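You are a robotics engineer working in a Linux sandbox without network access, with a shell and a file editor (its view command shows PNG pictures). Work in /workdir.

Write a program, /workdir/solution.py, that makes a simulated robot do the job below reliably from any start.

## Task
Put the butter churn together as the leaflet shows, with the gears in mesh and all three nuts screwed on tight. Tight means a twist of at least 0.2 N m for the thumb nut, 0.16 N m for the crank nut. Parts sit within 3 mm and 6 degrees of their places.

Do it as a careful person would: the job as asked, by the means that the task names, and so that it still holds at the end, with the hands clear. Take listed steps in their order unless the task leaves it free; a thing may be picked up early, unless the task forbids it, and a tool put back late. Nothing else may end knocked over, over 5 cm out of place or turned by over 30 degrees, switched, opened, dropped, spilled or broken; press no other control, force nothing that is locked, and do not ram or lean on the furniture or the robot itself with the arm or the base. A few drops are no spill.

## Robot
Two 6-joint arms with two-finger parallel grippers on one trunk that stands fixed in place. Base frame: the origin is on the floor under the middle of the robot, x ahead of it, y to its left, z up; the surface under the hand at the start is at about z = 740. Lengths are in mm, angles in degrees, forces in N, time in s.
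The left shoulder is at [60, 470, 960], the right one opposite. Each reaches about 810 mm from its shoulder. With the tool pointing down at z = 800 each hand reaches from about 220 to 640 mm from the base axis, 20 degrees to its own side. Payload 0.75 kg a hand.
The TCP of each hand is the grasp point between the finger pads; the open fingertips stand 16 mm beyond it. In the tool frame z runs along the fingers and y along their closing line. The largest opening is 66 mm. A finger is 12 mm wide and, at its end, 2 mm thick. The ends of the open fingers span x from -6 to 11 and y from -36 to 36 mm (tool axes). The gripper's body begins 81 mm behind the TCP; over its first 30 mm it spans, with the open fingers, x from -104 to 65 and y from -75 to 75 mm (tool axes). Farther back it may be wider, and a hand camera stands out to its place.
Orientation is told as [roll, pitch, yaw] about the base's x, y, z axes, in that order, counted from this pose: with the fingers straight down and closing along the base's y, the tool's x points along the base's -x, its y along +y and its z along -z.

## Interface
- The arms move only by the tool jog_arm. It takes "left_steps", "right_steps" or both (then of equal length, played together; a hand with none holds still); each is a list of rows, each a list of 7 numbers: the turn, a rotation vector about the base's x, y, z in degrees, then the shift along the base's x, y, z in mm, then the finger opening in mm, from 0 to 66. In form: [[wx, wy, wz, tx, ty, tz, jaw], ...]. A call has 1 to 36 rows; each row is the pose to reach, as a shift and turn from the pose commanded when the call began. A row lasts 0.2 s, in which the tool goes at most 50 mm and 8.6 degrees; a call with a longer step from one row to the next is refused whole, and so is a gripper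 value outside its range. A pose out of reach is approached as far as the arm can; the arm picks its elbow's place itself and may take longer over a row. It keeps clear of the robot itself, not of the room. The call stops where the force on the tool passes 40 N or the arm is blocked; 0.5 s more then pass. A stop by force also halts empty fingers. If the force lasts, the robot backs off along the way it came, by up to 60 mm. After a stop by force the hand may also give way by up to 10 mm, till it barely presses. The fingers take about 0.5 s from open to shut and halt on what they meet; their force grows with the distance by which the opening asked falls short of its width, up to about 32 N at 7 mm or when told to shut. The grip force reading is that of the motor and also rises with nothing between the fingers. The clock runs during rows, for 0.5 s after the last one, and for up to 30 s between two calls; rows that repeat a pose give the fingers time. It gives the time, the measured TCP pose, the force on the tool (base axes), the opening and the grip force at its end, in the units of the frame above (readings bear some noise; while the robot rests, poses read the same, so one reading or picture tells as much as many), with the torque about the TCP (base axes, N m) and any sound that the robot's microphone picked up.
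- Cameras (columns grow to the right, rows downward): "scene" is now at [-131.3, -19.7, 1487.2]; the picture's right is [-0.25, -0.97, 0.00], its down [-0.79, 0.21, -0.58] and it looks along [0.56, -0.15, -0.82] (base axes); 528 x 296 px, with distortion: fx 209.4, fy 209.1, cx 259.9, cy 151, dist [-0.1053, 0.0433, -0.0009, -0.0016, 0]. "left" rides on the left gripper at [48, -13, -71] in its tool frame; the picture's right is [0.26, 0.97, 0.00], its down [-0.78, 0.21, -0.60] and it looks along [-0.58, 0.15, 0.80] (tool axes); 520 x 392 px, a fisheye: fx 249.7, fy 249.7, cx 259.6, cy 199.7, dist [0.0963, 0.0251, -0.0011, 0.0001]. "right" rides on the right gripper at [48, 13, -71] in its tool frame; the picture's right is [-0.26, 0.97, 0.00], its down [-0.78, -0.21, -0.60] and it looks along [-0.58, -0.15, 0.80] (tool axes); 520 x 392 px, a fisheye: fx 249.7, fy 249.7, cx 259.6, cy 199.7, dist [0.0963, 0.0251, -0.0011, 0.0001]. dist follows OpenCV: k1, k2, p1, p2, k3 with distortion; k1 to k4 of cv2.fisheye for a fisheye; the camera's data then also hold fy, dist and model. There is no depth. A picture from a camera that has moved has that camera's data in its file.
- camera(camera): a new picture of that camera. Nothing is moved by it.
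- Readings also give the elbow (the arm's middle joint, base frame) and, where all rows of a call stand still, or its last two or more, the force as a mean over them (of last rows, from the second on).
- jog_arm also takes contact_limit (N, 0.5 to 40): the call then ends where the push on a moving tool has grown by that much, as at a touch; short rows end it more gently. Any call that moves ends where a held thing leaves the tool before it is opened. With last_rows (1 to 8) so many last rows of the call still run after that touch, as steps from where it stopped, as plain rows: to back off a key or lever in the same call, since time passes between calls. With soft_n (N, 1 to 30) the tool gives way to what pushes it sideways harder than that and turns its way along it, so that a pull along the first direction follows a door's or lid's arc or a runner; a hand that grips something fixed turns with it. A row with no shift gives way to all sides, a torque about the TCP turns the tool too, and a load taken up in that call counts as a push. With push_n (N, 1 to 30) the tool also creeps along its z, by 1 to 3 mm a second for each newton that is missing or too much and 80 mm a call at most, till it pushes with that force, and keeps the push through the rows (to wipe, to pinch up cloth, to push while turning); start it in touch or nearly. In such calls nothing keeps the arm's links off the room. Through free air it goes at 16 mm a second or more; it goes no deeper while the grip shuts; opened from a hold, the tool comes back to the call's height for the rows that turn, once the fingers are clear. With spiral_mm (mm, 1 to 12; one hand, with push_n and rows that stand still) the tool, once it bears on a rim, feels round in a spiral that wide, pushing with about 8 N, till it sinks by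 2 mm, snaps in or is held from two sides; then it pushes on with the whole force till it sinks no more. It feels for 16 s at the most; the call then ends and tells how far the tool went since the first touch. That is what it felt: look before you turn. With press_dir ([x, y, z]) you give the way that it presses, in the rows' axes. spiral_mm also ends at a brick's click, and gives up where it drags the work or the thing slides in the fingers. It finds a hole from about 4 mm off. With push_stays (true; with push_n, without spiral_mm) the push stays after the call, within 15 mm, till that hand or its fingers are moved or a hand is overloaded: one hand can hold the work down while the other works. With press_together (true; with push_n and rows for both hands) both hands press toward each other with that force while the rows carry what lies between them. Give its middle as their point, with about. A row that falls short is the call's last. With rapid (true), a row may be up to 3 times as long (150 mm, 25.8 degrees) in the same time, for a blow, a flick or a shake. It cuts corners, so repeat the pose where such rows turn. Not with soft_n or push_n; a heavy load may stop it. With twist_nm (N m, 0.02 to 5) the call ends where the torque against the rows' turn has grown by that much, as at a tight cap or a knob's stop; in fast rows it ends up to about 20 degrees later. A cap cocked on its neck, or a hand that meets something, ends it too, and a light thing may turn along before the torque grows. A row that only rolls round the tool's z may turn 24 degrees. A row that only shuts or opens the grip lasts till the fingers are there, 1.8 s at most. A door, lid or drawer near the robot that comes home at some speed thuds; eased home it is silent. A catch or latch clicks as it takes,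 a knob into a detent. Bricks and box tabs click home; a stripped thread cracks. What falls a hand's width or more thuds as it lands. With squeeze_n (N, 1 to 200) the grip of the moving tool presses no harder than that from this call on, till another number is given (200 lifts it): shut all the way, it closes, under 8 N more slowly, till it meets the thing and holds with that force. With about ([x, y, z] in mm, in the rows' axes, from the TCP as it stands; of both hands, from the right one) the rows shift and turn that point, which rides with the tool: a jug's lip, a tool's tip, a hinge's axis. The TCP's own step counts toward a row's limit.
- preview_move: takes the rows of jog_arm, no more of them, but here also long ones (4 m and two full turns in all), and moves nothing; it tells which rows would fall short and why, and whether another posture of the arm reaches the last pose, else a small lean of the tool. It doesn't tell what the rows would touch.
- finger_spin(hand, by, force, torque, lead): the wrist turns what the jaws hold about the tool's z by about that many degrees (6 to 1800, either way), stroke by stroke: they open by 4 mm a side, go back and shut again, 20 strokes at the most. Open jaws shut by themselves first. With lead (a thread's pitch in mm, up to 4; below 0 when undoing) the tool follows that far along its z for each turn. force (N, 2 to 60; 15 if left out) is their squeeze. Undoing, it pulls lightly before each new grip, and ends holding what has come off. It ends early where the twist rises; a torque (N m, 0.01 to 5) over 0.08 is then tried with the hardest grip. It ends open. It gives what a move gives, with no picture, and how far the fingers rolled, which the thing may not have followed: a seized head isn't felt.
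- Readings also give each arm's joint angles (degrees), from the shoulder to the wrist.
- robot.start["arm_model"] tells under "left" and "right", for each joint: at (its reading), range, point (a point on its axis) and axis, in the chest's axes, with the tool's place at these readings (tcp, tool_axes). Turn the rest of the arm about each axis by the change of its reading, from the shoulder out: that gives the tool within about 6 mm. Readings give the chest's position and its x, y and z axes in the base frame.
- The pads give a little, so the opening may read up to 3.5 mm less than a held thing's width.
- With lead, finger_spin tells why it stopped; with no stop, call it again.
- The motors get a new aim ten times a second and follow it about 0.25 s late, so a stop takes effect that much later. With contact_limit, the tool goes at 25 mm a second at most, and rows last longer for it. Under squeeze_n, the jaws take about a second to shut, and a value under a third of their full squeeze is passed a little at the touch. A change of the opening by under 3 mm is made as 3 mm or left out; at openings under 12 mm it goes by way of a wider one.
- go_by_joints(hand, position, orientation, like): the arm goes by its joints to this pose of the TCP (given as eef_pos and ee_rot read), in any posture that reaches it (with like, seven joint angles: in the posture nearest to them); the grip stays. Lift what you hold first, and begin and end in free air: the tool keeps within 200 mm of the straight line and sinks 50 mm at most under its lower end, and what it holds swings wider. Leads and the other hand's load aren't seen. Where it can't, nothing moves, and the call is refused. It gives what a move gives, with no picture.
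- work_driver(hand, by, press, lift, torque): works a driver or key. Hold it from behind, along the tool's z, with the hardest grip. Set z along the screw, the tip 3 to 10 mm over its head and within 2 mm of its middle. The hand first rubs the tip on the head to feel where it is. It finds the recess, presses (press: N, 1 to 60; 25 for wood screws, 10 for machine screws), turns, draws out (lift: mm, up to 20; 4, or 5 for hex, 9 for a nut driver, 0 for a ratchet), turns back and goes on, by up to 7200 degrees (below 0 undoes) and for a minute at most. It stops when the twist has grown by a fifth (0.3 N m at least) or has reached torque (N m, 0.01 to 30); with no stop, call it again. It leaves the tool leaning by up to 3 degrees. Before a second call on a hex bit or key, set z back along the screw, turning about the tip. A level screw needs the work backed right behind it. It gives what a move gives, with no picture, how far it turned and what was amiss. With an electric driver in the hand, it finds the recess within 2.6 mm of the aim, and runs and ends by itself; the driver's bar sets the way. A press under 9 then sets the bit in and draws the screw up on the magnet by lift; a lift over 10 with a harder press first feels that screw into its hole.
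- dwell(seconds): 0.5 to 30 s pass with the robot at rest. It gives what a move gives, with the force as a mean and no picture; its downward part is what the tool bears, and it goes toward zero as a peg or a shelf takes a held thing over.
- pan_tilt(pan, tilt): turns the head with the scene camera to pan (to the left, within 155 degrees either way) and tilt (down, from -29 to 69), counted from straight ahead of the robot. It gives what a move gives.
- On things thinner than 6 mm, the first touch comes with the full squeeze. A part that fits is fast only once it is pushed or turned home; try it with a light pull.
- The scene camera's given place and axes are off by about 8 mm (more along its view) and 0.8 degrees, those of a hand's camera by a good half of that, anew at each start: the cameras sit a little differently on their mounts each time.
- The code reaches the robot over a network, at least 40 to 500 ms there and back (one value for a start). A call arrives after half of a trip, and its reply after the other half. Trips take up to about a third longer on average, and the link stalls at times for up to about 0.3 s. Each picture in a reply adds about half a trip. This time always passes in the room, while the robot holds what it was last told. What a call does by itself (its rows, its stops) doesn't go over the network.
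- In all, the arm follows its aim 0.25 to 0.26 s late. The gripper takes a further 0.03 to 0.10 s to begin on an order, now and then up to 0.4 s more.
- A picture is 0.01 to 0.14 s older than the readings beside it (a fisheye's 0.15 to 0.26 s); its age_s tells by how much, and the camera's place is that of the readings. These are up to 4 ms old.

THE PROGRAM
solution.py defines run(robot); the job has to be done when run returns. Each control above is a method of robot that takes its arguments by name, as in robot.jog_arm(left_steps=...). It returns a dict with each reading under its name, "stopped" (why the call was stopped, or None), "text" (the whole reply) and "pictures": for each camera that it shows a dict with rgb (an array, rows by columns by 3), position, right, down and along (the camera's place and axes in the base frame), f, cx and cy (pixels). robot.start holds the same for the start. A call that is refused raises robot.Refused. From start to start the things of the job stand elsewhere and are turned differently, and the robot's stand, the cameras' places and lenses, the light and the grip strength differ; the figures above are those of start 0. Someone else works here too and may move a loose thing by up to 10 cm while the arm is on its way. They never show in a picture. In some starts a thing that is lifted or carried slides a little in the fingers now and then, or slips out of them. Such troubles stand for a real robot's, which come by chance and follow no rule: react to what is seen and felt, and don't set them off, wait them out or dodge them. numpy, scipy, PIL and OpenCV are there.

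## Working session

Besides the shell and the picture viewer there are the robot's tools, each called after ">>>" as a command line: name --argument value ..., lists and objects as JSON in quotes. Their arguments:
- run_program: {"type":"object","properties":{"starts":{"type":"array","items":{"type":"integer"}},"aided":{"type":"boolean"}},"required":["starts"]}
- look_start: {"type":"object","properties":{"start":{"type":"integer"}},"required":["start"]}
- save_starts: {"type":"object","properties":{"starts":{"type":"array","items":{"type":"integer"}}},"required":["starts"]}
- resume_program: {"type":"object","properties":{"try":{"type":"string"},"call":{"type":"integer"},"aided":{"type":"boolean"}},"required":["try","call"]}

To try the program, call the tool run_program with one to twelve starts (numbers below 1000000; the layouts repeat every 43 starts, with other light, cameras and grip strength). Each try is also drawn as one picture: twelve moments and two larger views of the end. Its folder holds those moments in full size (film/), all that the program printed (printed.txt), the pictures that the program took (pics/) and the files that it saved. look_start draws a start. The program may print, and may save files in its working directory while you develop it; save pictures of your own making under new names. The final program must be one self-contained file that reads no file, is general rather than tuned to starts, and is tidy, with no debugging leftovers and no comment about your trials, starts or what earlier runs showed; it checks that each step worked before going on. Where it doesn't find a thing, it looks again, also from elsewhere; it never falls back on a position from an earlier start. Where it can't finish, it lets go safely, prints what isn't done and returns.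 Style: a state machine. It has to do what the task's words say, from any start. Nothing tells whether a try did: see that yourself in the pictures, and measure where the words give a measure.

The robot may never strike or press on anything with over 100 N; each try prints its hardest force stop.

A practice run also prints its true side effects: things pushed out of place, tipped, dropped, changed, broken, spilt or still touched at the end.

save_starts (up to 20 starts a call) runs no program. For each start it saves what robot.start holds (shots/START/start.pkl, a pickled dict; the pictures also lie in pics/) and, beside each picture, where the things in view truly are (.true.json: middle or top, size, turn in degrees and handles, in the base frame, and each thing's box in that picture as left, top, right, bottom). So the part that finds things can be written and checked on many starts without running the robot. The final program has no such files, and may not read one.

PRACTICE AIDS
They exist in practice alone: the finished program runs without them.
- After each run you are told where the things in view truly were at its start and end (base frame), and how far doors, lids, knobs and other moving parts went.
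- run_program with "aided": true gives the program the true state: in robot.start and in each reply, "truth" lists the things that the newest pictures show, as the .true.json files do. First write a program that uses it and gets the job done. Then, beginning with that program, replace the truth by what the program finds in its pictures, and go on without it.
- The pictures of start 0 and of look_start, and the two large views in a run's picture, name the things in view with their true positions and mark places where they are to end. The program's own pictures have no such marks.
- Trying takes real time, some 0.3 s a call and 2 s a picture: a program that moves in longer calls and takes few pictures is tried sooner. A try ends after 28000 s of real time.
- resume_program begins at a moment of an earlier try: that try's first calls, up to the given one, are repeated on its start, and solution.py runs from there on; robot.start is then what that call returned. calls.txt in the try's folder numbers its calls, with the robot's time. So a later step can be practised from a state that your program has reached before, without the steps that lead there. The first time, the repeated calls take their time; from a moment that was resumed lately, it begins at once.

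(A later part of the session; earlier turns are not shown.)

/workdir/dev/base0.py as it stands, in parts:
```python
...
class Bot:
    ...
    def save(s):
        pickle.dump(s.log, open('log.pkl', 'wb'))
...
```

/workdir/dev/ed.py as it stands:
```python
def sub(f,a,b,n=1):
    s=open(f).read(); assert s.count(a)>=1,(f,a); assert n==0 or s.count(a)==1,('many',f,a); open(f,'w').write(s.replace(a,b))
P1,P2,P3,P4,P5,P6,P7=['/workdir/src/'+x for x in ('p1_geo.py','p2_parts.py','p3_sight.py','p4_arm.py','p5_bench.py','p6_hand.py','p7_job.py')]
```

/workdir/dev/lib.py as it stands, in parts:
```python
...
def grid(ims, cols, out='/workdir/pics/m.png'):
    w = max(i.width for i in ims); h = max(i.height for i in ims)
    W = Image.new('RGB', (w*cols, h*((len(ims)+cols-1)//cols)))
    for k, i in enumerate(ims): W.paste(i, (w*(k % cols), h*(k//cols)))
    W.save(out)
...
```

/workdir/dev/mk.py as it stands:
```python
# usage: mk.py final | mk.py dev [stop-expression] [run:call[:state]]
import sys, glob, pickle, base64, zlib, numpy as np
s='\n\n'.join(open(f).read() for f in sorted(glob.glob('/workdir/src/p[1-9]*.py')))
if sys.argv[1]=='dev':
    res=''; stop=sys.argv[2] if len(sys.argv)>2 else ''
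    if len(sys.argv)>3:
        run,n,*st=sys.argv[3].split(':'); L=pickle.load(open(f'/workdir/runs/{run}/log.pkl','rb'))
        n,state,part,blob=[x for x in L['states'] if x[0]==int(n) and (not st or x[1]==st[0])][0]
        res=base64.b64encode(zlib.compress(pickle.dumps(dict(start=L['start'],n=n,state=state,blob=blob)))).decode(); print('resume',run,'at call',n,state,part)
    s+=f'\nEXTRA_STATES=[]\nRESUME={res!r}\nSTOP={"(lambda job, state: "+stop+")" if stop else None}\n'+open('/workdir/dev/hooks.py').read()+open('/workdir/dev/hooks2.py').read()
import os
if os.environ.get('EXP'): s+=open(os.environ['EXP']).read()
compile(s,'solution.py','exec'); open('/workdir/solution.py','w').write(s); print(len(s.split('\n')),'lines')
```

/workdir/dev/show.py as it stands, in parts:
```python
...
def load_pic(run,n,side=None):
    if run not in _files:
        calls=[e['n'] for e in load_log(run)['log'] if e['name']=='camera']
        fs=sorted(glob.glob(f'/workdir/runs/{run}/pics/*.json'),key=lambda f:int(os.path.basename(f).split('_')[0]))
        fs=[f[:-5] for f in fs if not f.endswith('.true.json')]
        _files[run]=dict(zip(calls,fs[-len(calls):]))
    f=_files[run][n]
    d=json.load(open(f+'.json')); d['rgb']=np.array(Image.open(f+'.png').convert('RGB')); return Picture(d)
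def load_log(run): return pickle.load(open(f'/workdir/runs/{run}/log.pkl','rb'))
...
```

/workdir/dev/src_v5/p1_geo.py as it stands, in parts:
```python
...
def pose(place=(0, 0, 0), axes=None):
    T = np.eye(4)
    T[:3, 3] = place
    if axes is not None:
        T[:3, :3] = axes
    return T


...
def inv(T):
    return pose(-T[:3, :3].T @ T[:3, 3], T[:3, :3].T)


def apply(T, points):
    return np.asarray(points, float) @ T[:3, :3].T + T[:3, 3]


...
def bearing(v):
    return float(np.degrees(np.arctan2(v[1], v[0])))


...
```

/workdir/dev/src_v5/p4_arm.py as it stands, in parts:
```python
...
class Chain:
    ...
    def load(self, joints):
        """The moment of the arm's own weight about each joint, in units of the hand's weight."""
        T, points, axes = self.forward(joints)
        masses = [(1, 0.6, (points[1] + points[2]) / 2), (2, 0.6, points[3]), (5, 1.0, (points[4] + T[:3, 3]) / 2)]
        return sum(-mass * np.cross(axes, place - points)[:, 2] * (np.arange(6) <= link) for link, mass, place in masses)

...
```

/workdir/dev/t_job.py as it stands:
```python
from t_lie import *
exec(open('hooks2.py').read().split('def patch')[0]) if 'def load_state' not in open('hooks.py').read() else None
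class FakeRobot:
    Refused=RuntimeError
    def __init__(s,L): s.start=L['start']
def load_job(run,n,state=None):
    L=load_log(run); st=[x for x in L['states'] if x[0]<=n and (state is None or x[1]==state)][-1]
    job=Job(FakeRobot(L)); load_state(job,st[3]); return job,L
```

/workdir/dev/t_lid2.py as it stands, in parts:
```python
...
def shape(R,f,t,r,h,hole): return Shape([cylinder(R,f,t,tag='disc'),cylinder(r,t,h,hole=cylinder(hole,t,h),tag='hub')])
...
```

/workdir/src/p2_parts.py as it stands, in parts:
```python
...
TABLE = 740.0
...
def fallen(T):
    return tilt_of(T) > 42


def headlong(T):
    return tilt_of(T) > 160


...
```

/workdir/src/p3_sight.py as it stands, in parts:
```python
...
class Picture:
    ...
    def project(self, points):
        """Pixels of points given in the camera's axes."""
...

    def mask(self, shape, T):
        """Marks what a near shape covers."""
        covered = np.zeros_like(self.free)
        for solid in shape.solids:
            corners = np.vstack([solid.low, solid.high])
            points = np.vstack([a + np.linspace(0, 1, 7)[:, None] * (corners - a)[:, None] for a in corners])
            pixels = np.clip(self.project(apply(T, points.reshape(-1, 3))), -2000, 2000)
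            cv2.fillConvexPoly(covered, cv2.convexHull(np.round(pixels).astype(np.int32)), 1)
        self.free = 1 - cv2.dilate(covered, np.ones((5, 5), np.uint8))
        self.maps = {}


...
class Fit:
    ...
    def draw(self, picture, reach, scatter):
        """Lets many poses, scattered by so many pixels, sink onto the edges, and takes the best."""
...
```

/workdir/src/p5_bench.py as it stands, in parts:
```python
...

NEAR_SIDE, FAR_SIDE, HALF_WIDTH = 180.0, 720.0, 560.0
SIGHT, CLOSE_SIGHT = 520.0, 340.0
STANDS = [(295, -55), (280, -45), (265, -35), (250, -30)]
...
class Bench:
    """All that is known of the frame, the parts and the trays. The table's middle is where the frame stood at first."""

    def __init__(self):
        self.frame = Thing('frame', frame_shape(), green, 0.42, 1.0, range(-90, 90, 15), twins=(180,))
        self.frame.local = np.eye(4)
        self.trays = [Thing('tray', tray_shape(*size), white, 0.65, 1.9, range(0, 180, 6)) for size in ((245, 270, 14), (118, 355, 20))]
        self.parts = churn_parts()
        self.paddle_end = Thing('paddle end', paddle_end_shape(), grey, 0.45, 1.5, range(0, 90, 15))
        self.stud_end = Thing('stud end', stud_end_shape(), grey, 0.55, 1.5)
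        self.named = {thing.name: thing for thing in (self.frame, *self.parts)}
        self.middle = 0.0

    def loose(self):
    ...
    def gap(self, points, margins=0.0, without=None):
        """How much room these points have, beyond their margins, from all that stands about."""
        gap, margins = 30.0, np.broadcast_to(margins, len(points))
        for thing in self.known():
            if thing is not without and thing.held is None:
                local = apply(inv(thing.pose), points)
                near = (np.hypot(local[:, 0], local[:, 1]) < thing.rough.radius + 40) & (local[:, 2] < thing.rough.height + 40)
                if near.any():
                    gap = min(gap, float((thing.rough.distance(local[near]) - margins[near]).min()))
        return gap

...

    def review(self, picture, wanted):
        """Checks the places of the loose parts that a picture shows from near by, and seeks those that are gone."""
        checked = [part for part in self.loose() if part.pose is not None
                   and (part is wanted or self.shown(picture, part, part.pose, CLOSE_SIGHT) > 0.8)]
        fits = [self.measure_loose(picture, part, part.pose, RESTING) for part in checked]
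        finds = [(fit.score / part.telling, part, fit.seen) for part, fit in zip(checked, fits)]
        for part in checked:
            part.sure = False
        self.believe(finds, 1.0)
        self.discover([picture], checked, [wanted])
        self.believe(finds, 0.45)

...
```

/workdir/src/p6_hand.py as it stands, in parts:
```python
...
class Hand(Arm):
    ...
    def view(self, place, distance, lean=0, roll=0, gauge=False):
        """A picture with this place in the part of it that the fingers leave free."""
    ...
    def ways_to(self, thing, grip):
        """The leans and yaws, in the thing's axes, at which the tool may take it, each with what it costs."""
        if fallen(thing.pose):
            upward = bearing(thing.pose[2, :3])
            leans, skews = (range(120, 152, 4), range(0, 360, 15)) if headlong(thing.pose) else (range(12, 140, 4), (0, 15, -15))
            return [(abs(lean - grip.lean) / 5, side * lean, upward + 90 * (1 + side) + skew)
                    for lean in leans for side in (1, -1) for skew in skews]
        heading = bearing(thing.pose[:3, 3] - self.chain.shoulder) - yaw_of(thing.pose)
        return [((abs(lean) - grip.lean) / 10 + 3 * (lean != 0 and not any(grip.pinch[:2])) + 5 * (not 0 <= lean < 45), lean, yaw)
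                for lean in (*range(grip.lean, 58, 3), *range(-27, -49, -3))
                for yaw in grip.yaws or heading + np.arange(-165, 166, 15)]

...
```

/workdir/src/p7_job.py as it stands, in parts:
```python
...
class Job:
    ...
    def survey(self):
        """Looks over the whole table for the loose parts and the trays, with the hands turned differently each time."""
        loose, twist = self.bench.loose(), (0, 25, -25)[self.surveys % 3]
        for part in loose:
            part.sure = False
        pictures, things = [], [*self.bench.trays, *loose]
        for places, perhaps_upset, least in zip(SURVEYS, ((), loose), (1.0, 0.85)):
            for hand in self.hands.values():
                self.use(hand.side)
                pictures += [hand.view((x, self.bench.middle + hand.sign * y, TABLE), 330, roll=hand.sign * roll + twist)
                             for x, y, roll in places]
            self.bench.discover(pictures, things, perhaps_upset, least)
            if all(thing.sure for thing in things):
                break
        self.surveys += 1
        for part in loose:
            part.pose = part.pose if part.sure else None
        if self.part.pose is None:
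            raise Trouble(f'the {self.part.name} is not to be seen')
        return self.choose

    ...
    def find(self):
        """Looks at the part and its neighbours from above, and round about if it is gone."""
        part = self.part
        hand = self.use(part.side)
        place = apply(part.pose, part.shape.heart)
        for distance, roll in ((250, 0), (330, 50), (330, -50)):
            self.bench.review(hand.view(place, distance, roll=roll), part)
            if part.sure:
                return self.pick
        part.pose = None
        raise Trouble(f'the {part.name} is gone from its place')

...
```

```bash
cd /workdir; grep -v "see frame\|see jar" runs/049_start88/out.txt | cut -c1-170 | head -60
```

```text
== 182 recover paddle t=432.5 real=0
  186 slide  gap  F [-6. 10. -5.] []
  187 slide  gap  F [ 0. -1. -4.] []
== 187 aim paddle t=441.9 real=3
== 190 find paddle t=445.8 real=6
  192 see paddle 0.33/693/0.00 BAD by [-10.6  23.3  -1.4   0.    0.1  24.3] err [36.2 81.6 14.8] -18.7 tilt 36
192 discover paddle -
  194 see paddle 0.37/690/0.00 BAD by [-22.4  10.9  -0.9  -0.2   0.1  12.4] err [24.5 69.1 15.3] -30.6 tilt 36
194 discover paddle [317 -45 768] t37 err [41.6  8.7 33.7] 6.3 tilt 36
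== 194 pick paddle t=458.5 real=23
  grasp left paddle at [317. -45. 768.] cost 8.2 lean 20 tip 111 open 18.6 world 17 j [-15.  71. -90.] room 1.2 stretch 548
  196 see paddle 0.77/719/1.91 by [ 0.5 -0.8 -3.5 -0.8 -0.6 -0.2] err [42.9  9.1 30.3] 6.2 tilt 36
  196 see paddle 0.15/546/0.00 BAD by [-2.3  7.1  5.2  0.2 -0.1 -2.9] err [49.8  6.2 21.4] 3.3 tilt 36
  198 see paddle 0.76/710/1.94 by [ 0.5  0.  -0.9  0.1  0.  -0. ] err [43.2  8.8 29.4] 6.2 tilt 36
  198 see paddle 0.19/585/0.00 BAD by [ 1.3  4.6 -0.8  0.  -0.  -8.2] err [45.8  4.8 15.4] -2.0 tilt 36
  204 clasp paddle 8.8 (8.6) force 32.9
  206 see paddle* 0.75/653/1.97 by [-0.4  0.1 -0.3  0.1  0.1  0.5] err [43. 10. 29.] 6.6 tilt 36
  206 see paddle* 0.75/650/1.97 by [-0.5  0.1 -0.3  0.1  0.1  0.4] err [43. 10. 29.] 6.6 tilt 36
  206 see paddle* 0.75/651/1.98 by [-0.5  0.1  6.6  0.1  0.2  0.5] err [43.  10.  28.9] 6.6 tilt 36
  206 see paddle* 0.76/650/1.99 by [-0.5  0.1 13.5  0.1  0.2  0.4] err [43.1 10.  28.8] 6.6 tilt 36
  206 see paddle* 0.76/650/1.99 by [-0.5  0.1 20.4  0.2  0.3  0.4] err [43.1 10.  28.8] 6.6 tilt 36
== 206 put_on paddle t=490.4 real=39
  seat (0.1,-0.8,18.0 yaw -17.9 tilt 0.0) held [ -44.3    0.8 -122.1    7.2   19.    38.2]
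  210 see paddle* 0.73/653/1.86 by [ 0.7 -0.7 -1.1 -0.2  0.1 -0. ] err [-0.4  4.2  0. ] 0.7
  213 see paddle* 0.72/653/1.82 by [ 0.5 -0.4 -0.7 -0.1  0.   0. ] err [0.1 4.3 1.1] 0.2
  216 see paddle* 0.72/656/1.83 by [ 0.7 -0.8 -0.9 -0.3 -0.1 -0.1] err [0.4 4.5 1.2] -0.0
  217 dip [  3.2  -0.2 -12. ] gap [-0.8  2.7 -6.6  0.1 -0.8  0.3] F [-2.  4.  3.] []
  218 see paddle* 0.74/656/1.90 by [ 0.7 -0.8 -0.9 -0.3 -0.1 -0.1] err [1.4 4.6 0.9] 0.8
  219 peck [-0.7  2.1 -0. ] gap [-0.6  0.4 -6.4 -0.4 -0.6  0.4] F [1. 2. 2.] []
  220 dip [ -0.    0.  -10.4] gap [-1.8  3.1  0.4 -0.2 -0.5  0.5] F [-2.  6.  3.] []
== 223 inspect paddle t=527.4 real=59
  224 see paddle 0.74/717/1.76 by [-2.9  0.8 -0.   0.  -0.   0.4] err [ 1.9  4.7 -0.3] 0.8
== 224 aim lid t=527.4 real=60
  226 see paddle 0.77/704/1.88 by [ 0.1 -0.4  0.5  0.2 -0.3  0.5] err [1.5 5.1 0.3] 0.6
== 226 find lid t=530.4 real=62
  228 see lid 0.84/280/1.45 by [-0.4  0.4  0.9 -0.2 -0.3 -0.2] err [-2.2  4.8  0.9]
== 228 pick lid t=536.2 real=65
  grasp left lid at [587. 339. 746.] cost 0.0 lean 10 tip 15 open 44 world 10 j [ 3. 47. -3.] room 22.0 stretch 510
  230 see lid 0.78/271/1.43 by [ 0.2  0.9  0.8 -0.3 -0.3  0.1] err [-1.9  5.7  0.8]
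  232 see lid 0.75/246/1.44 by [ 0.3  0.3  0.  -0.3 -0.4  0. ] err [-1.6  6.   0.9]
  237 clasp lid 22.2 (22.6) force 32.3
  239 see lid* 0.67/181/1.30 by [-0.7  0.1 -0.1 -0.1  0.  -0. ] err [-2.1  6.4  0.9]
  239 see lid* 0.67/181/1.31 by [-0.7  0.1 -0.1 -0.1  0.   0. ] err [-2.1  6.4  0.9]
  239 see lid* 0.67/180/1.31 by [-0.7  0.1  6.9 -0.1  0.   0. ] err [-2.1  6.4  0.9]
== 239 put_on lid t=553.0 real=73
  seat (-0.1,-2.9,106.0 yaw -47.5 tilt 0.0) held [ -6.5  -0.1 -31.4   1.1  10.1  12.5]
  241 see lid* 0.73/181/1.35 by [-0.1  0.1  0.1  0.2  0.2 -0.1] err [ 0.4  4.4 -1.3]
  244 see lid* 0.75/180/1.38 by [-0.1  0.1  0.1  0.2  0.2 -0.1] err [ 0.7  4.3 -0.9]
  247 see lid* 0.69/180/1.30 by [-0.1  0.1  0.1  0.3  0.1 -0.1] err [ 1.4  4.2 -0.2]
  248 dip [  0.9   0.2 -13.7] gap [ -1.1   0.4 -45.9  -0.6  -0.2  -0.3] F [-4.  9. -2.] []
  249 slide  gap [ -1.2  -0.8 -32.8  -0.7  -0.2  -0.4] F [-1.  4. -0.] []
  250 slide  gap [ -0.8  -2.1 -19.9  -0.7  -0.2  -0.4] F [ 0. -1.  1.] []
  251 slide  gap [-0.6 -2.3 -6.9 -0.7 -0.2 -0.3] F [-0.  1.  1.] []
  252 dip [ -0.   -0.  -10.9] gap [-1.7 -1.   0.5 -0.6 -0.1 -0.3] F [-2.  3.  5.] []
== 255 inspect lid t=585.0 real=92
  256 see lid 0.71/237/1.31 by [-0.4 -0.6 -1.4  0.5 -0.4 -0. ] err [ 0.9  4.  -1. ]
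== 256 aim bridge t=585.0 real=93
```

```bash
cd /workdir/dev; python3 mk.py dev "job.bench.named['paddle'].done or job.setbacks[job.part]>=5" 047_start89:176:recover
```

```text
resume 047_start89 at call 176 recover paddle
2360 lines
```

>>> resume_program --try "047_start89" --call 176 --aided true

```text
start 89: the program ran to its end; ended at 568 s after 98 calls; force stops 2, the hardest at 61 N; side effects: none; picture: runs/050_start89/film.png
truly, at the start (base frame, mm): churn frame middle [523.0, 90.0, 814.0], turned -90.0 degrees; churn jar middle [591.0, 251.0, 796.0], turned -90.0 degrees; churn paddle middle [544.0, 533.0, 817.0], turned -136.0 degrees; churn lid middle [589.0, 384.0, 759.0], turned -90.0 degrees; churn bridge middle [578.0, -130.0, 768.0], turned -90.0 degrees; small gear middle [538.0, -62.0, 754.0], turned -90.0 degrees; large gear middle [456.0, -78.0, 760.0], turned -90.0 degrees; crank middle [433.0, -208.0, 763.0], turned -90.0 degrees; thumb nut middle [510.0, -310.0, 747.0], turned 169.0 degrees; thumb nut middle [551.0, -240.0, 753.0], turned -176.0 degrees; crank nut middle [492.0, -252.0, 755.0], turned 68.0 degrees; coffee jug middle [627.0, 750.0, 975.0], turned 0.0 degrees; tablet dish middle [490.0, 945.0, 910.0], turned 180.0 degrees; enamel tray middle [518.0, -160.0, 747.0], turned -90.0 degrees; right buffet top drawer middle [575.0, 950.0, 776.0], slid to 0.0 (shut 0.0, open 290.0); radio tuning knob middle [749.0, 691.0, 956.0], turned to 0.0 degrees (shut 0.0, open 270.0)
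truly, at the end (base frame, mm): churn frame middle [286.0, -39.0, 814.0], turned -97.0 degrees; churn jar middle [286.0, -41.0, 802.0], turned -150.0 degrees; churn paddle middle [304.0, 489.0, 765.0], turned -18.0 degrees; churn lid middle [589.0, 384.0, 759.0], turned -90.0 degrees; churn bridge middle [578.0, -130.0, 768.0], turned -90.0 degrees; small gear middle [538.0, -62.0, 754.0], turned -90.0 degrees; large gear middle [456.0, -78.0, 760.0], turned -90.0 degrees; crank middle [433.0, -208.0, 763.0], turned -90.0 degrees; thumb nut middle [510.0, -310.0, 747.0], turned 169.0 degrees; thumb nut middle [551.0, -240.0, 753.0], turned -176.0 degrees; crank nut middle [492.0, -252.0, 755.0], turned 68.0 degrees; enamel tray middle [589.0, 370.0, 750.0], turned -90.0 degrees; coffee jug middle [627.0, 750.0, 975.0], turned 0.0 degrees; enamel tray middle [518.0, -160.0, 747.0], turned -90.0 degrees
truly, parts that move: right buffet top drawer slides from 0 (shut) to 290 (open) mm: 0 at the start, 0 to 0 on the way, 0 at the end; radio tuning knob turns from 0 (shut) to 270 (open) degrees: 0 at the start, 0 to 0 on the way, 0 at the end; radio volume knob turns from 0 (shut) to 270 (open) degrees: 0 at the start, 0 to 0 on the way, 0 at the end
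put_on: the paddle slipped out of the left hand
find: the paddle is gone from its place
pick: the left arm was stopped: stopped in row 12 (left hand): the force on the tool passed its limit at 58 N 
pick: the left arm was stopped: stopped in row 12 (left hand): the force on the tool passed its limit at 61 N  calls 274 cpu 195 MB 171
```

```bash
cd /workdir; grep -v "see frame\|see jar" runs/050_start89/out.txt | cut -c1-150 | head -60; cd dev;  python3 mk.py dev "job.bench.named['small gear'].done or job.setbacks[job.part]>=5" 047_start92:565:recover
```

```text
== 176 recover paddle t=317.0 real=0
  180 slide  gap  F [ 0.  0. -4.] []
  181 slide  gap  F [-0.  0. -4.] []
== 181 aim paddle t=324.8 real=3
== 184 find paddle t=330.7 real=6
  186 see paddle 0.15/728/0.00 BAD by [-9.  15.5  0.3  0.1  0.   0.3] err [113.3 -24.3  23.3] -38.7 tilt 90
186 discover paddle -
  188 see paddle 0.22/729/0.00 BAD by [-4.1  6.7 -0.1  0.   0.1 -2.6] err [118.3 -33.   22.9] -41.6 tilt 90
188 discover paddle [452 457 767] t90 err [ 49.9 -58.4  49.6] -43.4 tilt 90
== 188 pick paddle t=345.5 real=22
  grasp left paddle at [452. 457. 767.] cost 5.9 lean 36 tip 103 open 36 world 54 j [  74.   57. -161.] room 6.0 stretch 303
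  190 see paddle 0.78/594/1.53 by [ 0.5  0.1  4.6 -0.  -0.  -2.2] err [ 46.6 -55.1  49.4] 44.4 tilt 90
  190 see paddle 0.65/532/1.39 by [-0.1  0.3  0.9  1.7  0.4  0.5] err [-9.5 13.7 49.6] 44.0 tilt 90
  192 see paddle 0.68/505/1.46 by [ 0.5  0.1  0.1 -0.1 -0.4  0.2] err [ 46.3 -55.3  49. ] 44.4 tilt 90
  192 see paddle 0.53/530/1.12 by [-0.5  0.5  0.2 -0.3  0.6  0.4] err [-10.1  14.2  49.8] -44.6 tilt 90
  198 clasp paddle 9.0 (8.6) force 22.1
  200 see paddle* 0.55/267/1.14 by [ 2.5 -2.1 -0.7 -1.8 -1.2  0.3] err [ 47.2 -56.1  45.7] -44.8 tilt 90
  200 see paddle* 0.72/228/1.59 by [ 10.4 -10.    4.8  -8.7  -8.5   1.4] err [ 43.8 -51.7  34.5] -44.1 tilt 90
  200 see paddle* 0.78/240/1.82 by [ 12.8 -11.9  -2.8  -8.5  -7.9   0.7] err [ 52.8 -63.3  31.5] -44.5 tilt 90
  200 see paddle* 0.77/238/1.85 by [ 13.3 -12.1   2.   -8.4  -8.3   0.7] err [ 54.  -65.2  30.9] -44.8 tilt 90
  200 see paddle* 0.79/242/1.94 by [ 14.3 -12.9   3.9  -8.3  -8.5   0.7] err [ 57.1 -69.2  29.7] 45.0 tilt 90
  200 see paddle* 0.75/158/1.14 by [  8.8 -10.2  -0.4  -7.6  -6.9   0.7] err [ 65.8 -76.8  35.5] -44.4 tilt 90
  200 see paddle* 0.74/155/1.13 by [  9.1 -11.    2.3  -7.9  -6.8   0.7] err [ 68.7 -79.8  34.7] -44.1 tilt 90
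== 200 put_on paddle t=368.1 real=33
  seat (0.8,-1.1,18.0 yaw 76.3 tilt 0.0) held [  60.3   -0.2 -103.3   39.6  -16.5 -128.3]
  202 !! stopped in row 9 (left hand): the held thing left the tool; the commanded pose is now the measured one ['stopped in row 9 (left hand): the he
put_on: the paddle slipped out of the left hand
== 202 recover paddle t=374.1 real=36
  206 slide  gap  F [-1. -1. -5.] []
  207 slide  gap  F [-2. -0. -4.] []
== 207 aim paddle t=382.6 real=38
== 210 find paddle t=388.1 real=41
  212 see paddle 0.00/568/0.00 BAD by [-1.3 10.7  0.   0.1  0.  -5.1] err [  75.9 -156.3   23. ] 12.9 tilt 90
212 discover paddle -
  214 see paddle 0.00/738/0.00 BAD by [-9.9 -8.3  0.1 -0.1  0.  -1.3] err [  67.3 -175.3   23.1] 16.7 tilt 90
214 discover paddle -
  216 see paddle 0.00/707/0.00 BAD by [-9.2  3.5 -0.6 -0.   0.1  1.3] err [  68.  -163.5   22.4] 19.3 tilt 90
216 discover paddle -
find: the paddle is gone from its place
== 216 recover paddle t=405.2 real=53
  217 slide  gap  F [-1. -2. -4.] []
  218 slide  gap  F [-1.  0. -5.] []
== 218 survey paddle t=409.6 real=54
239 discover paddle - | lid [593 381 746] err [ 3.7 -3.   0. ] | bridge [ 589 -134  746] err [ 1.2 -3.7  0. ] -0.3 | first thumb nut [ 510 -314  740] 
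259 discover paddle [287 420 763] t87 err [-17.2 -69.4  46. ] 42.6 tilt 90
== 259 aim paddle t=502.6 real=258
== 263 find paddle t=539.6 real=268
  265 see paddle 0.59/724/1.53 by [ 1.9 -3.6  0.4 -0.5  0.4  6.1] err [-15.6 -69.3  42.2] -40.7 tilt 90
  265 see paddle 0.37/723/1.20 by [-1.   2.   0.5  2.8  1.1 -0.1] err [10.2 16.1 44.4] -41.8 tilt 90
== 265 pick paddle t=544.9 real=270
  grasp left paddle at [288. 420. 759.] cost 5.1 lean 44 tip 103 open 36 world 43 j [27. 68. 20.] room 6.3 stretch 362
  266 !! stopped in row 12 (left hand): the force on the tool passed its limit at 58 N (the readings are from after the stop); the commanded pose is n
pick: the left arm was stopped: stopped in row 12 (left hand): the force on the tool passed its limit at 58 N (the readings are from after the stop); 
== 266 recover paddle t=549.1 real=272
  267 slide  gap  F [-1. -0. -4.] []
  268 slide  gap  F [-1. -0. -6.] []
== 268 aim paddle t=552.3 real=273
== 271 find paddle t=558.4 real=276
  273 see paddle 0.61/722/1.56 by [-0.6  1.5 -0.   0.5  0.2  0.5] err [-16.2 -69.2  43.8] -40.4 tilt 90
  273 see paddle 0.39/725/0.98 by [0.7 4.3 1.2 2.8 1.7 0.2] err [12.4 14.7 46.5] -40.7 tilt 90
resume 047_start92 at call 565 recover small gear
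2360 lines
```

>>> resume_program --try "047_start92" --call 565 --aided true

```text
start 92: the program ran to its end; ended at 1205 s after 33 calls; force stops 0; side effects: none; picture: runs/051_start92/film.png
truly, at the start (base frame, mm): churn frame middle [540.0, -66.0, 814.0], turned -87.0 degrees; churn jar middle [591.0, 101.0, 796.0], turned -90.0 degrees; churn paddle middle [566.0, 383.0, 817.0], turned -163.0 degrees; churn lid middle [589.0, 234.0, 759.0], turned -90.0 degrees; churn bridge middle [578.0, -280.0, 768.0], turned -90.0 degrees; small gear middle [538.0, -212.0, 754.0], turned -90.0 degrees; large gear middle [456.0, -228.0, 760.0], turned -90.0 degrees; crank middle [433.0, -358.0, 763.0], turned -90.0 degrees; thumb nut middle [615.0, -390.0, 753.0], turned -65.0 degrees; thumb nut middle [509.0, -421.0, 753.0], turned -143.0 degrees; crank nut middle [498.0, -330.0, 755.0], turned -90.0 degrees; enamel tray middle [518.0, -310.0, 747.0], turned -90.0 degrees; enamel tray middle [589.0, 220.0, 750.0], turned -90.0 degrees; butter churn leaflet middle [748.0, -60.0, 873.0], turned -90.0 degrees
truly, at the end (base frame, mm): churn frame middle [296.0, -62.0, 814.0], turned -88.0 degrees; churn jar middle [297.0, -62.0, 802.0], turned -109.0 degrees; churn paddle middle [297.0, -63.0, 829.0], turned 45.0 degrees; churn lid middle [297.0, -62.0, 859.0], turned -140.0 degrees; churn bridge middle [287.0, -62.0, 895.0], turned -88.0 degrees; large gear middle [456.0, -228.0, 760.0], turned -90.0 degrees; crank middle [433.0, -358.0, 763.0], turned -90.0 degrees; thumb nut middle [320.0, -126.0, 888.0], turned -120.0 degrees; thumb nut middle [316.0, 2.0, 888.0], turned -91.0 degrees; crank nut middle [498.0, -330.0, 755.0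], turned -90.0 degrees; enamel tray middle [518.0, -310.0, 747.0], turned -90.0 degrees; coffee jug middle [627.0, 600.0, 975.0], turned 0.0 degrees; enamel tray middle [589.0, 220.0, 750.0], turned -90.0 degrees; butter churn leaflet middle [748.0, -60.0, 873.0], turned -90.0 degrees; radio tuning knob middle [749.0, 541.0, 956.0], turned to 0.0 degrees (shut 0.0, open 270.0)
truly, parts that move: radio tuning knob turns from 0 (shut) to 270 (open) degrees: 0 at the start, 0 to 0 on the way, 0 at the end; radio volume knob turns from 0 (shut) to 270 (open) degrees: 0 at the start, 0 to 0 on the way, 0 at the end
pick: no hand can take the small gear where it is
pick: no hand can take the small gear where it is
pick: no hand can take the small gear where it is
pick: no hand can take the small gear where it is calls 598 cpu 21 MB 116
```

```bash
cd /workdir; grep -v "see frame\|see jar\|see bridge\|see paddle" runs/051_start92/out.txt | cut -c1-150 | head -60
```

```text
== 565 recover small gear t=1138.1 real=0
  566 slide  gap  F [ 0.  0. -5.] []
  570 slide  gap  F [-0.  0. -4.] []
== 570 aim small gear t=1147.4 real=4
== 573 find small gear t=1152.2 real=7
  575 see small gear 0.00/0/0.00 BAD by [ 0. -0.  0.  0.  0.  0.] err [ 0.3  0.8 -1.8] 32.0
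  575 see large gear 0.75/893/1.34 by [ 2.1 -1.8  0.3 -0.   0.1 -0.1] err [ 1.6 -0.2  0.3] 0.5
575 discover small gear [363 -69 767] t114 err [ 7.2 30.5 15.2] 28.7
== 575 pick small gear t=1155.3 real=12
pick: no hand can take the small gear where it is
== 575 recover small gear t=1155.3 real=14
  576 slide  gap  F [-1.  0. -4.] []
  577 slide  gap  F [ 0.  0. -5.] []
== 577 aim small gear t=1165.5 real=17
== 580 find small gear t=1168.6 real=19
  582 see small gear 0.48/362/1.21 by [ 14.    9.3  15.3   9.9 -15.6  -6.1] err [10.2 10.4  5. ] -1.9
  582 see small gear 0.29/288/0.00 BAD by [ 2.9  1.2 -3.1  0.3  0.4  0.2] err [-1.7  7.   4. ] -1.9
  582 see large gear 0.77/881/1.41 by [ 0.4  0.1  0.5  0.   0.1 -0. ] err [ 2.  -0.1  0.5] 0.5
== 582 pick small gear t=1171.6 real=22
pick: no hand can take the small gear where it is
== 582 recover small gear t=1171.6 real=23
  583 slide  gap  F [ 1. -1. -4.] []
  584 slide  gap  F [ 1.  0. -5.] []
== 584 aim small gear t=1178.6 real=25
== 589 find small gear t=1184.2 real=28
  591 see small gear 0.00/0/0.00 BAD by [-0.  0.  0. -0.  0.  0.] err [10.2 10.4  5. ] -1.9
  591 see large gear 0.76/888/1.40 by [-0.2  0.1  0.5  0.   0.1  0. ] err [1.8 0.  0.5] 0.5
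591 discover small gear [362 -77 766] t111 err [ 5.7 22.9 14.1] 28.3
== 591 pick small gear t=1187.6 real=33
pick: no hand can take the small gear where it is
== 591 recover small gear t=1187.6 real=35
  592 slide  gap  F [-0. -1. -4.] []
  593 slide  gap  F [-0.  1. -4.] []
== 593 aim small gear t=1197.7 real=38
== 596 find small gear t=1200.8 real=40
  598 see small gear 0.81/133/2.44 by [ 12.3  16.7  11.4   9.1 -11.9   7.3] err [13.8  0.9 10.6] 14.9
  598 see small gear 0.09/234/0.00 BAD by [-0.6  0.   0.4  0.3 -0.2 -0. ] err [ 7.3 -3.6 11. ] 14.4
  598 see large gear 0.76/878/1.39 by [ 0.2  0.1  0.4  0.   0.1 -0.2] err [1.9 0.2 0.4] 0.3
== 598 pick small gear t=1204.0 real=42
pick: no hand can take the small gear where it is
== 598 recover small gear t=1204.0 real=44
```

```bash
cd /workdir/dev; ls ../runs/050_start89/film; rm -f ../pics/m.png; python3 show.py 050_start89 3 520 192 200 265; cp ../pics/m.png ../pics/m1.png; python3 show.py 051_start92 3 520 575 582 598; cp ../pics/m.png ../pics/m2.png; python3 -c "
from PIL import Image
import glob
F=sorted(glob.glob('../runs/050_start89/film/*'))
I=[Image.open('../pics/'+n) for n in ('m1.png','m2.png')]
o=Image.new('RGB',(1560,392*3))
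o.paste(I[0],(0,0)); o.paste(I[1],(0,392))
for k,f in enumerate(F[-3:]): o.paste(Image.open(f).convert('RGB').resize((520,392)),(520*k,784))
o.save('../pics/m.png')"; python3 - <<'E'
import pickle,numpy as np
L=pickle.load(open('/workdir/runs/050_start89/log.pkl','rb'))
for e in L['log']:
    if e['n'] in (264,266,274): r=e['rep']; print(e['n'],r['left_eef_pos'],r['left_ee_rot'],r['left_joint angles'],r['left_elbow'],r['left_ft_force'],r['text'][:300].replace('\n',' | ') if e['n']==266 else '')
E
```

```text
00_0s.png
01_28s.png
02_50s.png
03_73s.png
04_131s.png
05_155s.png
06_199s.png
07_240s.png
08_297s.png
09_375s.png
10_471s.png
11_568s.png
264 [267.9, 466.4, 930.5] [1.2, 0.6, -2.7] [2.2, -22.6, 0.0, 138.2, -1.3, 65.0, -0.1] [-0.3, 471.9, 1259.8] [5.2, -1.9, -0.4] 
266 [313.5, 533.1, 866.6] [0.9, 29.1, 46.5] [-22.2, 12.6, 0.0, 118.9, 11.1, 76.0, 18.7] [173.9, 517.1, 1240.1] [0.2, 0.5, 4.6] time_s: 549.1 | left_eef_pos: [313.5, 533.1, 866.6] | left_ee_rot: [0.9, 29.1, 46.5] | left_ft_force: [0.2, 0.5, 4.6] | left_ft_torque: [0.56, -0.51, 0.14] | left_opening: 36.0 | left_grasp_force: 0.1 | left_joint angles: [-22.2, 12.6, 0.0, 118.9, 11.1, 76.0, 18.7] | left_elbow: [173.9, 517.1, 1240.1] | right_eef_pos
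274 [315.0, 525.7, 868.5] [0.7, 30.2, 46.6] [-21.3, 12.8, 0.0, 118.6, 12.1, 77.0, 19.3] [176.0, 515.0, 1238.9] [0.4, -1.3, 4.3] 
```

View /workdir/pics/m.png

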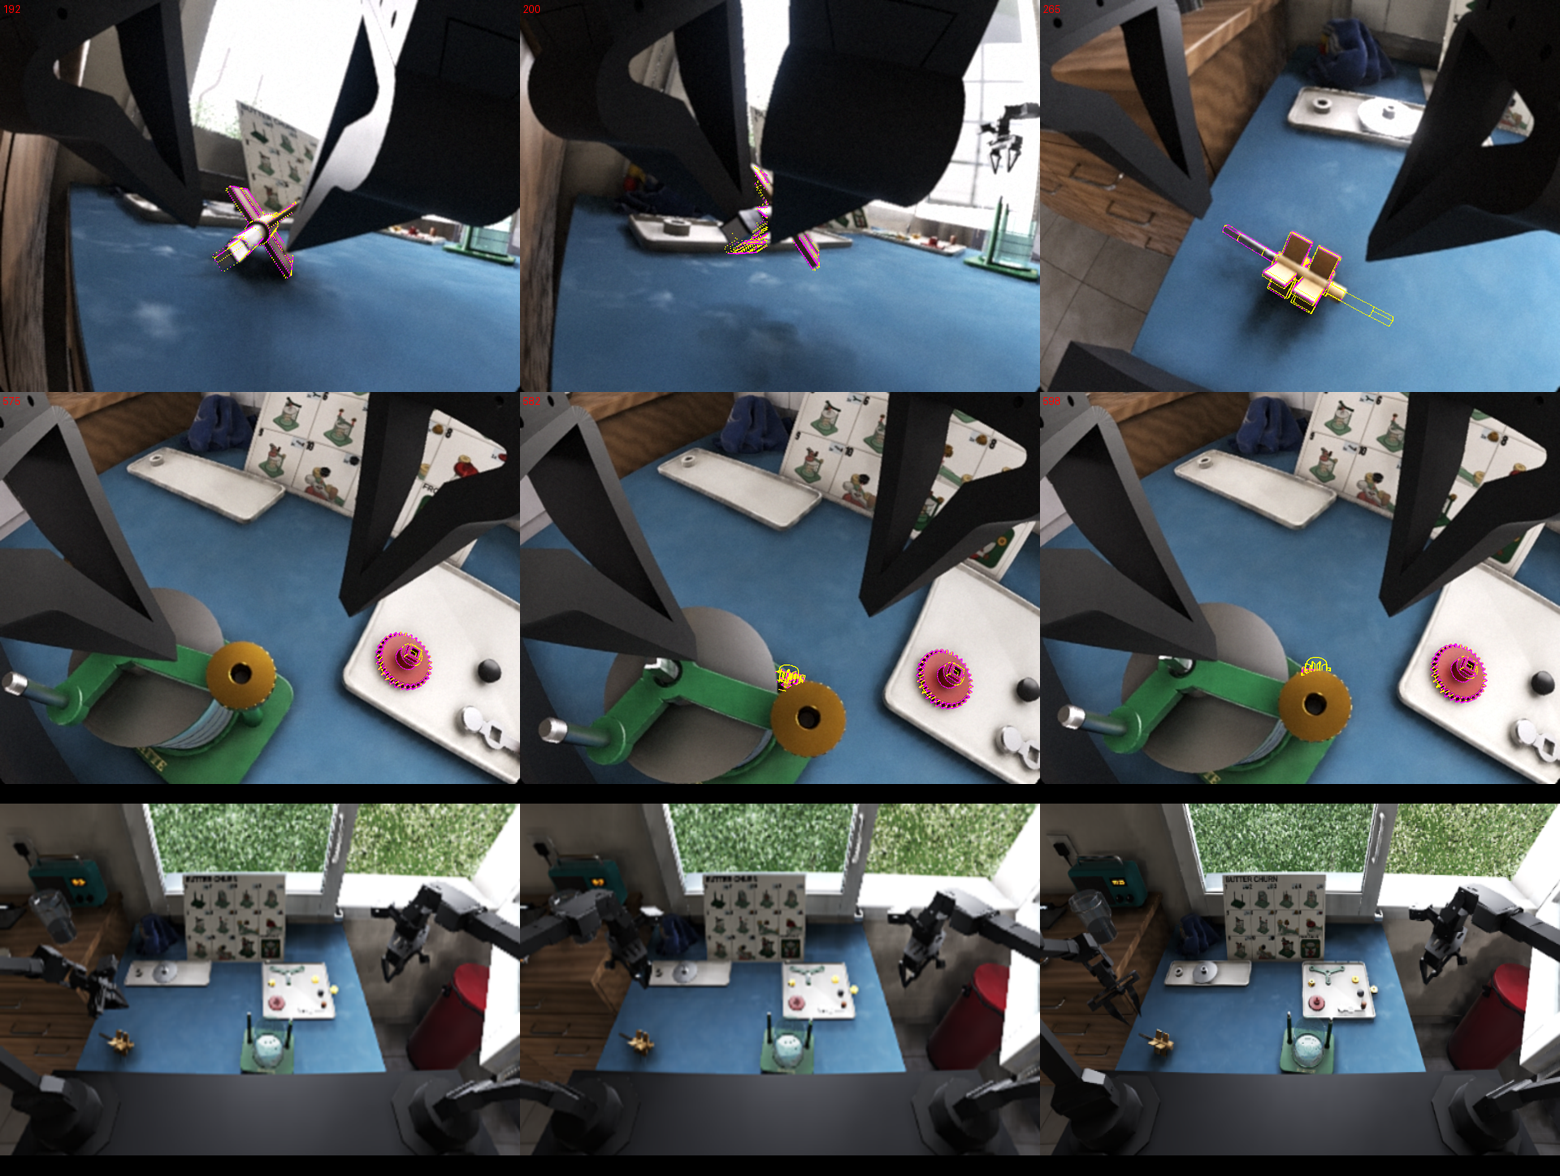

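```bash
cd /workdir/dev; cat > t_buf.py <<'E'
from t_job import *
ims=[]
for run in ('047_start89','047_start92'):
    L=load_log(run); n=[e['n'] for e in L['log'] if e['name']=='camera'][0]; p=load_pic(run,n)
    job,_=load_job(run,60); fy=job.marks[0][1]; print(run,fy,job.marks[0])
    items=[]
    def line(a,b,col): items.append((p.project(apply(inv(p.told),np.linspace(a,b,60))),col))
    for y,c in ((520,'yellow'),(560,'magenta'),(600,'cyan')): line((400,fy+y,900),(900,fy+y,900),c)
    for x,c in ((400,'yellow'),(440,'magenta')): line((x,fy+520,900),(x,fy+900,900),c)
    for y in (500,-450): line((200,fy+y,740),(900,fy+y,740),'red')
    ims.append(draw(p,items,3).rotate(180))
grid(ims,1)
E
rm -f ../pics/m.png; python3 t_buf.py
```

```text
047_start89 87.00839050807792 [527.51  87.01  -0.22]
047_start92 -65.19969074871086 [540.04 -65.2    3.48]
```

View /workdir/pics/m.png

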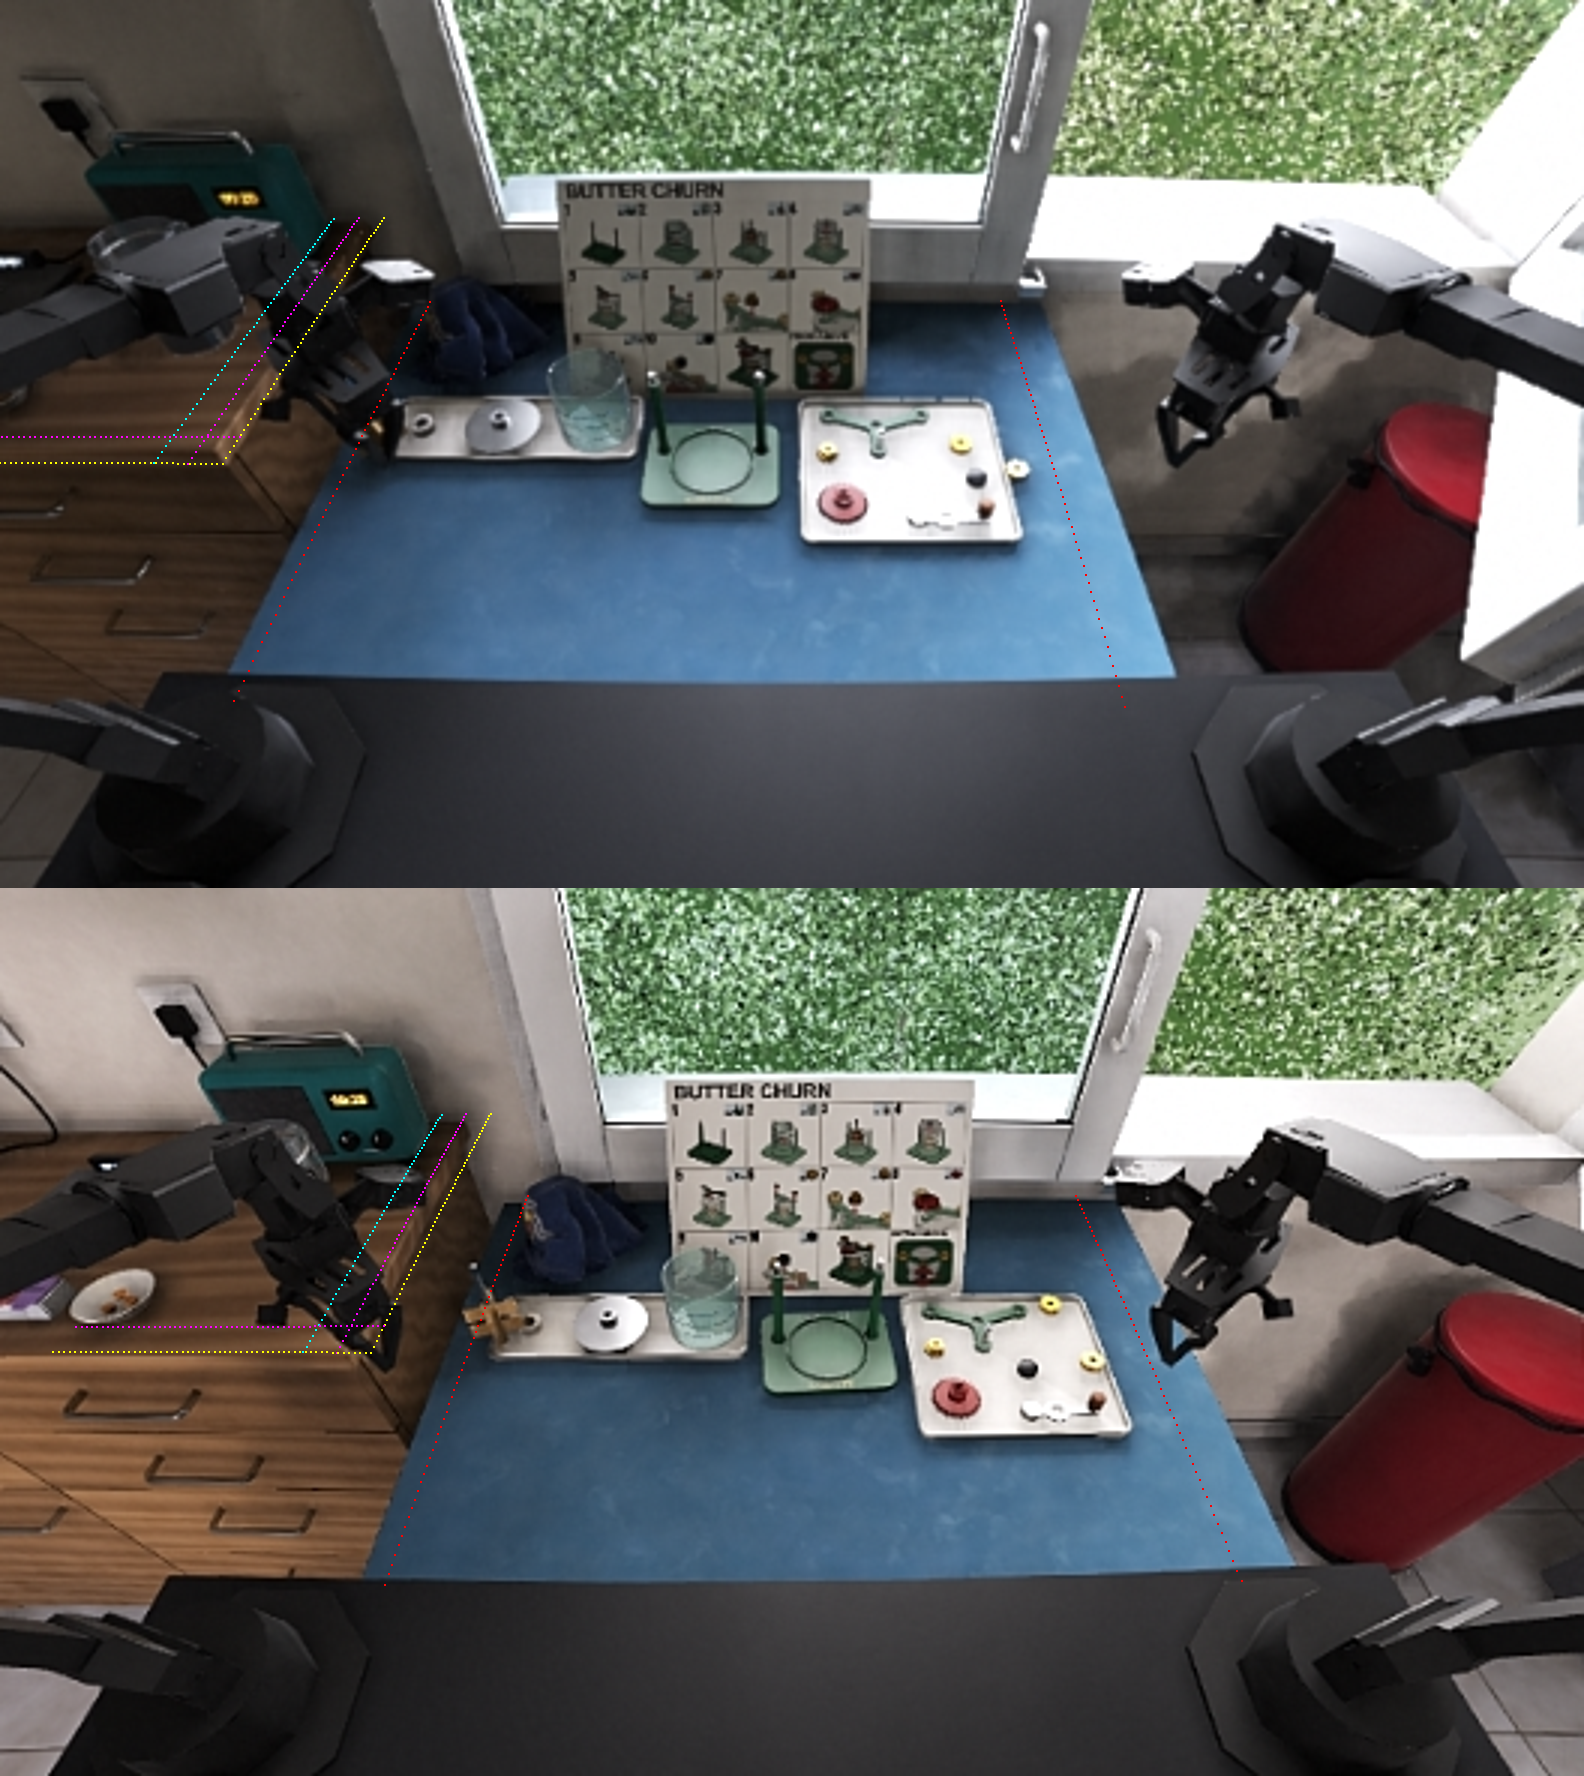

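```bash
cd /workdir/dev; grep -h "grasp left paddle" ../runs/047_start9[28]/out.txt ../runs/0[2-4]*/out.txt | grep -v "lean 2[03] \|world 2[03]" | cut -c1-130 | sort | uniq | head -20; cat > e.py <<'E'
from ed import *
sub(P5,'''NEAR_SIDE, FAR_SIDE, HALF_WIDTH = 180.0, 720.0, 560.0
''','''NEAR_SIDE, FAR_SIDE, HALF_WIDTH = 180.0, 720.0, 520.0
BUFFET_FRONT, BUFFET_TOP = 380.0, 902.0
''')
sub(P5,'''        gap, margins = 30.0, np.broadcast_to(margins, len(points))
''','''        (x, y, z), margins = points.T, np.broadcast_to(margins, len(points))
        from_buffet = np.max([BUFFET_FRONT - x, self.middle + HALF_WIDTH - y, z - BUFFET_TOP], 0)
        gap = min(30.0, float((from_buffet - margins).min()))
''')
sub(P5,'''    """All that is known of the frame, the parts and the trays. The table's middle is where the frame stood at first."""
''','''    """All that is known of the frame, the parts and the trays.

    The table's middle is where the frame stood at first; a buffet stands at its left side.
    """
''')
sub(P5,'''        """Checks the places of the loose parts that a picture shows from near by, and seeks those that are gone."""
''','''        """Checks the places of the loose parts that a picture shows from near by, and seeks those that are gone."""
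        self.blank_churn(picture)
''')
sub(P5,'''    def review(self, picture, wanted):''','''    def blank_churn(self, picture):
        """Blanks out the parts on the churn, so that none of them is taken for a loose one."""
        for part in self.parts:
            if part.local is not None and not part.shape.clear:
                picture.mask(part.rough, inv(picture.camera) @ part.pose, 4)
        return picture

    def review(self, picture, wanted):''')
sub(P5,'''        self.blank_churn(picture)
''','')
sub(P7,"self.bench.review(hand.view(place, distance, roll=roll), part)","self.bench.review(self.bench.blank_churn(hand.view(place, distance, roll=roll)), part)")
sub(P7,'''                pictures += [hand.view((x, self.bench.middle + hand.sign * y, TABLE), 330, roll=hand.sign * roll + twist)
                             for x, y, roll in places]
''','''                for x, y, roll in places:
                    picture = hand.view((x, self.bench.middle + hand.sign * y, TABLE), 330, roll=hand.sign * roll + twist)
                    pictures.append(self.bench.blank_churn(picture))
''')
sub(P3,'''    def mask(self, shape, T):
        """Marks what a near shape covers."""''','''    def mask(self, shape, T, margin=2):
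        """Marks what a near shape covers, and so many pixels around it."""''')
sub(P3,'''            corners = np.vstack([solid.low, solid.high])
''','''            corners = np.vstack([solid.low, solid.high])[::1 + len(solid.low) // 32]
''')
sub(P3,'''        self.free = 1 - cv2.dilate(covered, np.ones((5, 5), np.uint8))''','''        self.free &= 1 - cv2.dilate(covered, np.ones((2 * margin + 1,) * 2, np.uint8))''')
sub(P6,'''        """The leans and yaws, in the thing's axes, at which the tool may take it, each with what it costs."""
        if fallen(thing.pose):
            upward = bearing(thing.pose[2, :3])
            leans, skews = (range(120, 152, 4), range(0, 360, 15)) if headlong(thing.pose) else (range(12, 140, 4), (0, 15, -15))
''','''        """The leans and yaws, in the thing's axes, at which the tool may take it, each with what it costs.

        A long thing that lies has to cross the pads, or it swings out of them.
        """
        if fallen(thing.pose):
            upward, least = bearing(thing.pose[2, :3]), 12 if thing.squat else 56
            leans, skews = (range(120, 152, 4), range(0, 360, 15)) if headlong(thing.pose) else (range(least, 140, 4), (0, 15, -15))
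''')
E
python3 e.py;  python3 mk.py dev "job.bench.named['paddle'].done or job.setbacks[job.part]>=5" 047_start89:176:recover
```

```text
  grasp left paddle at [343.  18. 791.] cost 9.0 lean 52 tip 103 open 36 world 52 j [  59.   60. -133.] room 5.6 stretch 463
  grasp left paddle at [355. 588. 787.] cost 19.0 lean 100 tip 103 open 36 world 16 j [ 29.  31. -76.] room 24.2 stretch 243
  grasp left paddle at [375. 121. 767.] cost 10.1 lean 68 tip 103 open 36 world 26 j [26. 71. 29.] room 9.7 stretch 544
  grasp left paddle at [406. 402. 766.] cost 9.7 lean 56 tip 103 open 36 world 37 j [  91.   36. -139.] room 26.4 stretch 190
  grasp left paddle at [448. 455. 774.] cost 5.9 lean 36 tip 103 open 36 world 55 j [  73.   59. -161.] room 9.6 stretch 301
resume 047_start89 at call 176 recover paddle
2377 lines
```

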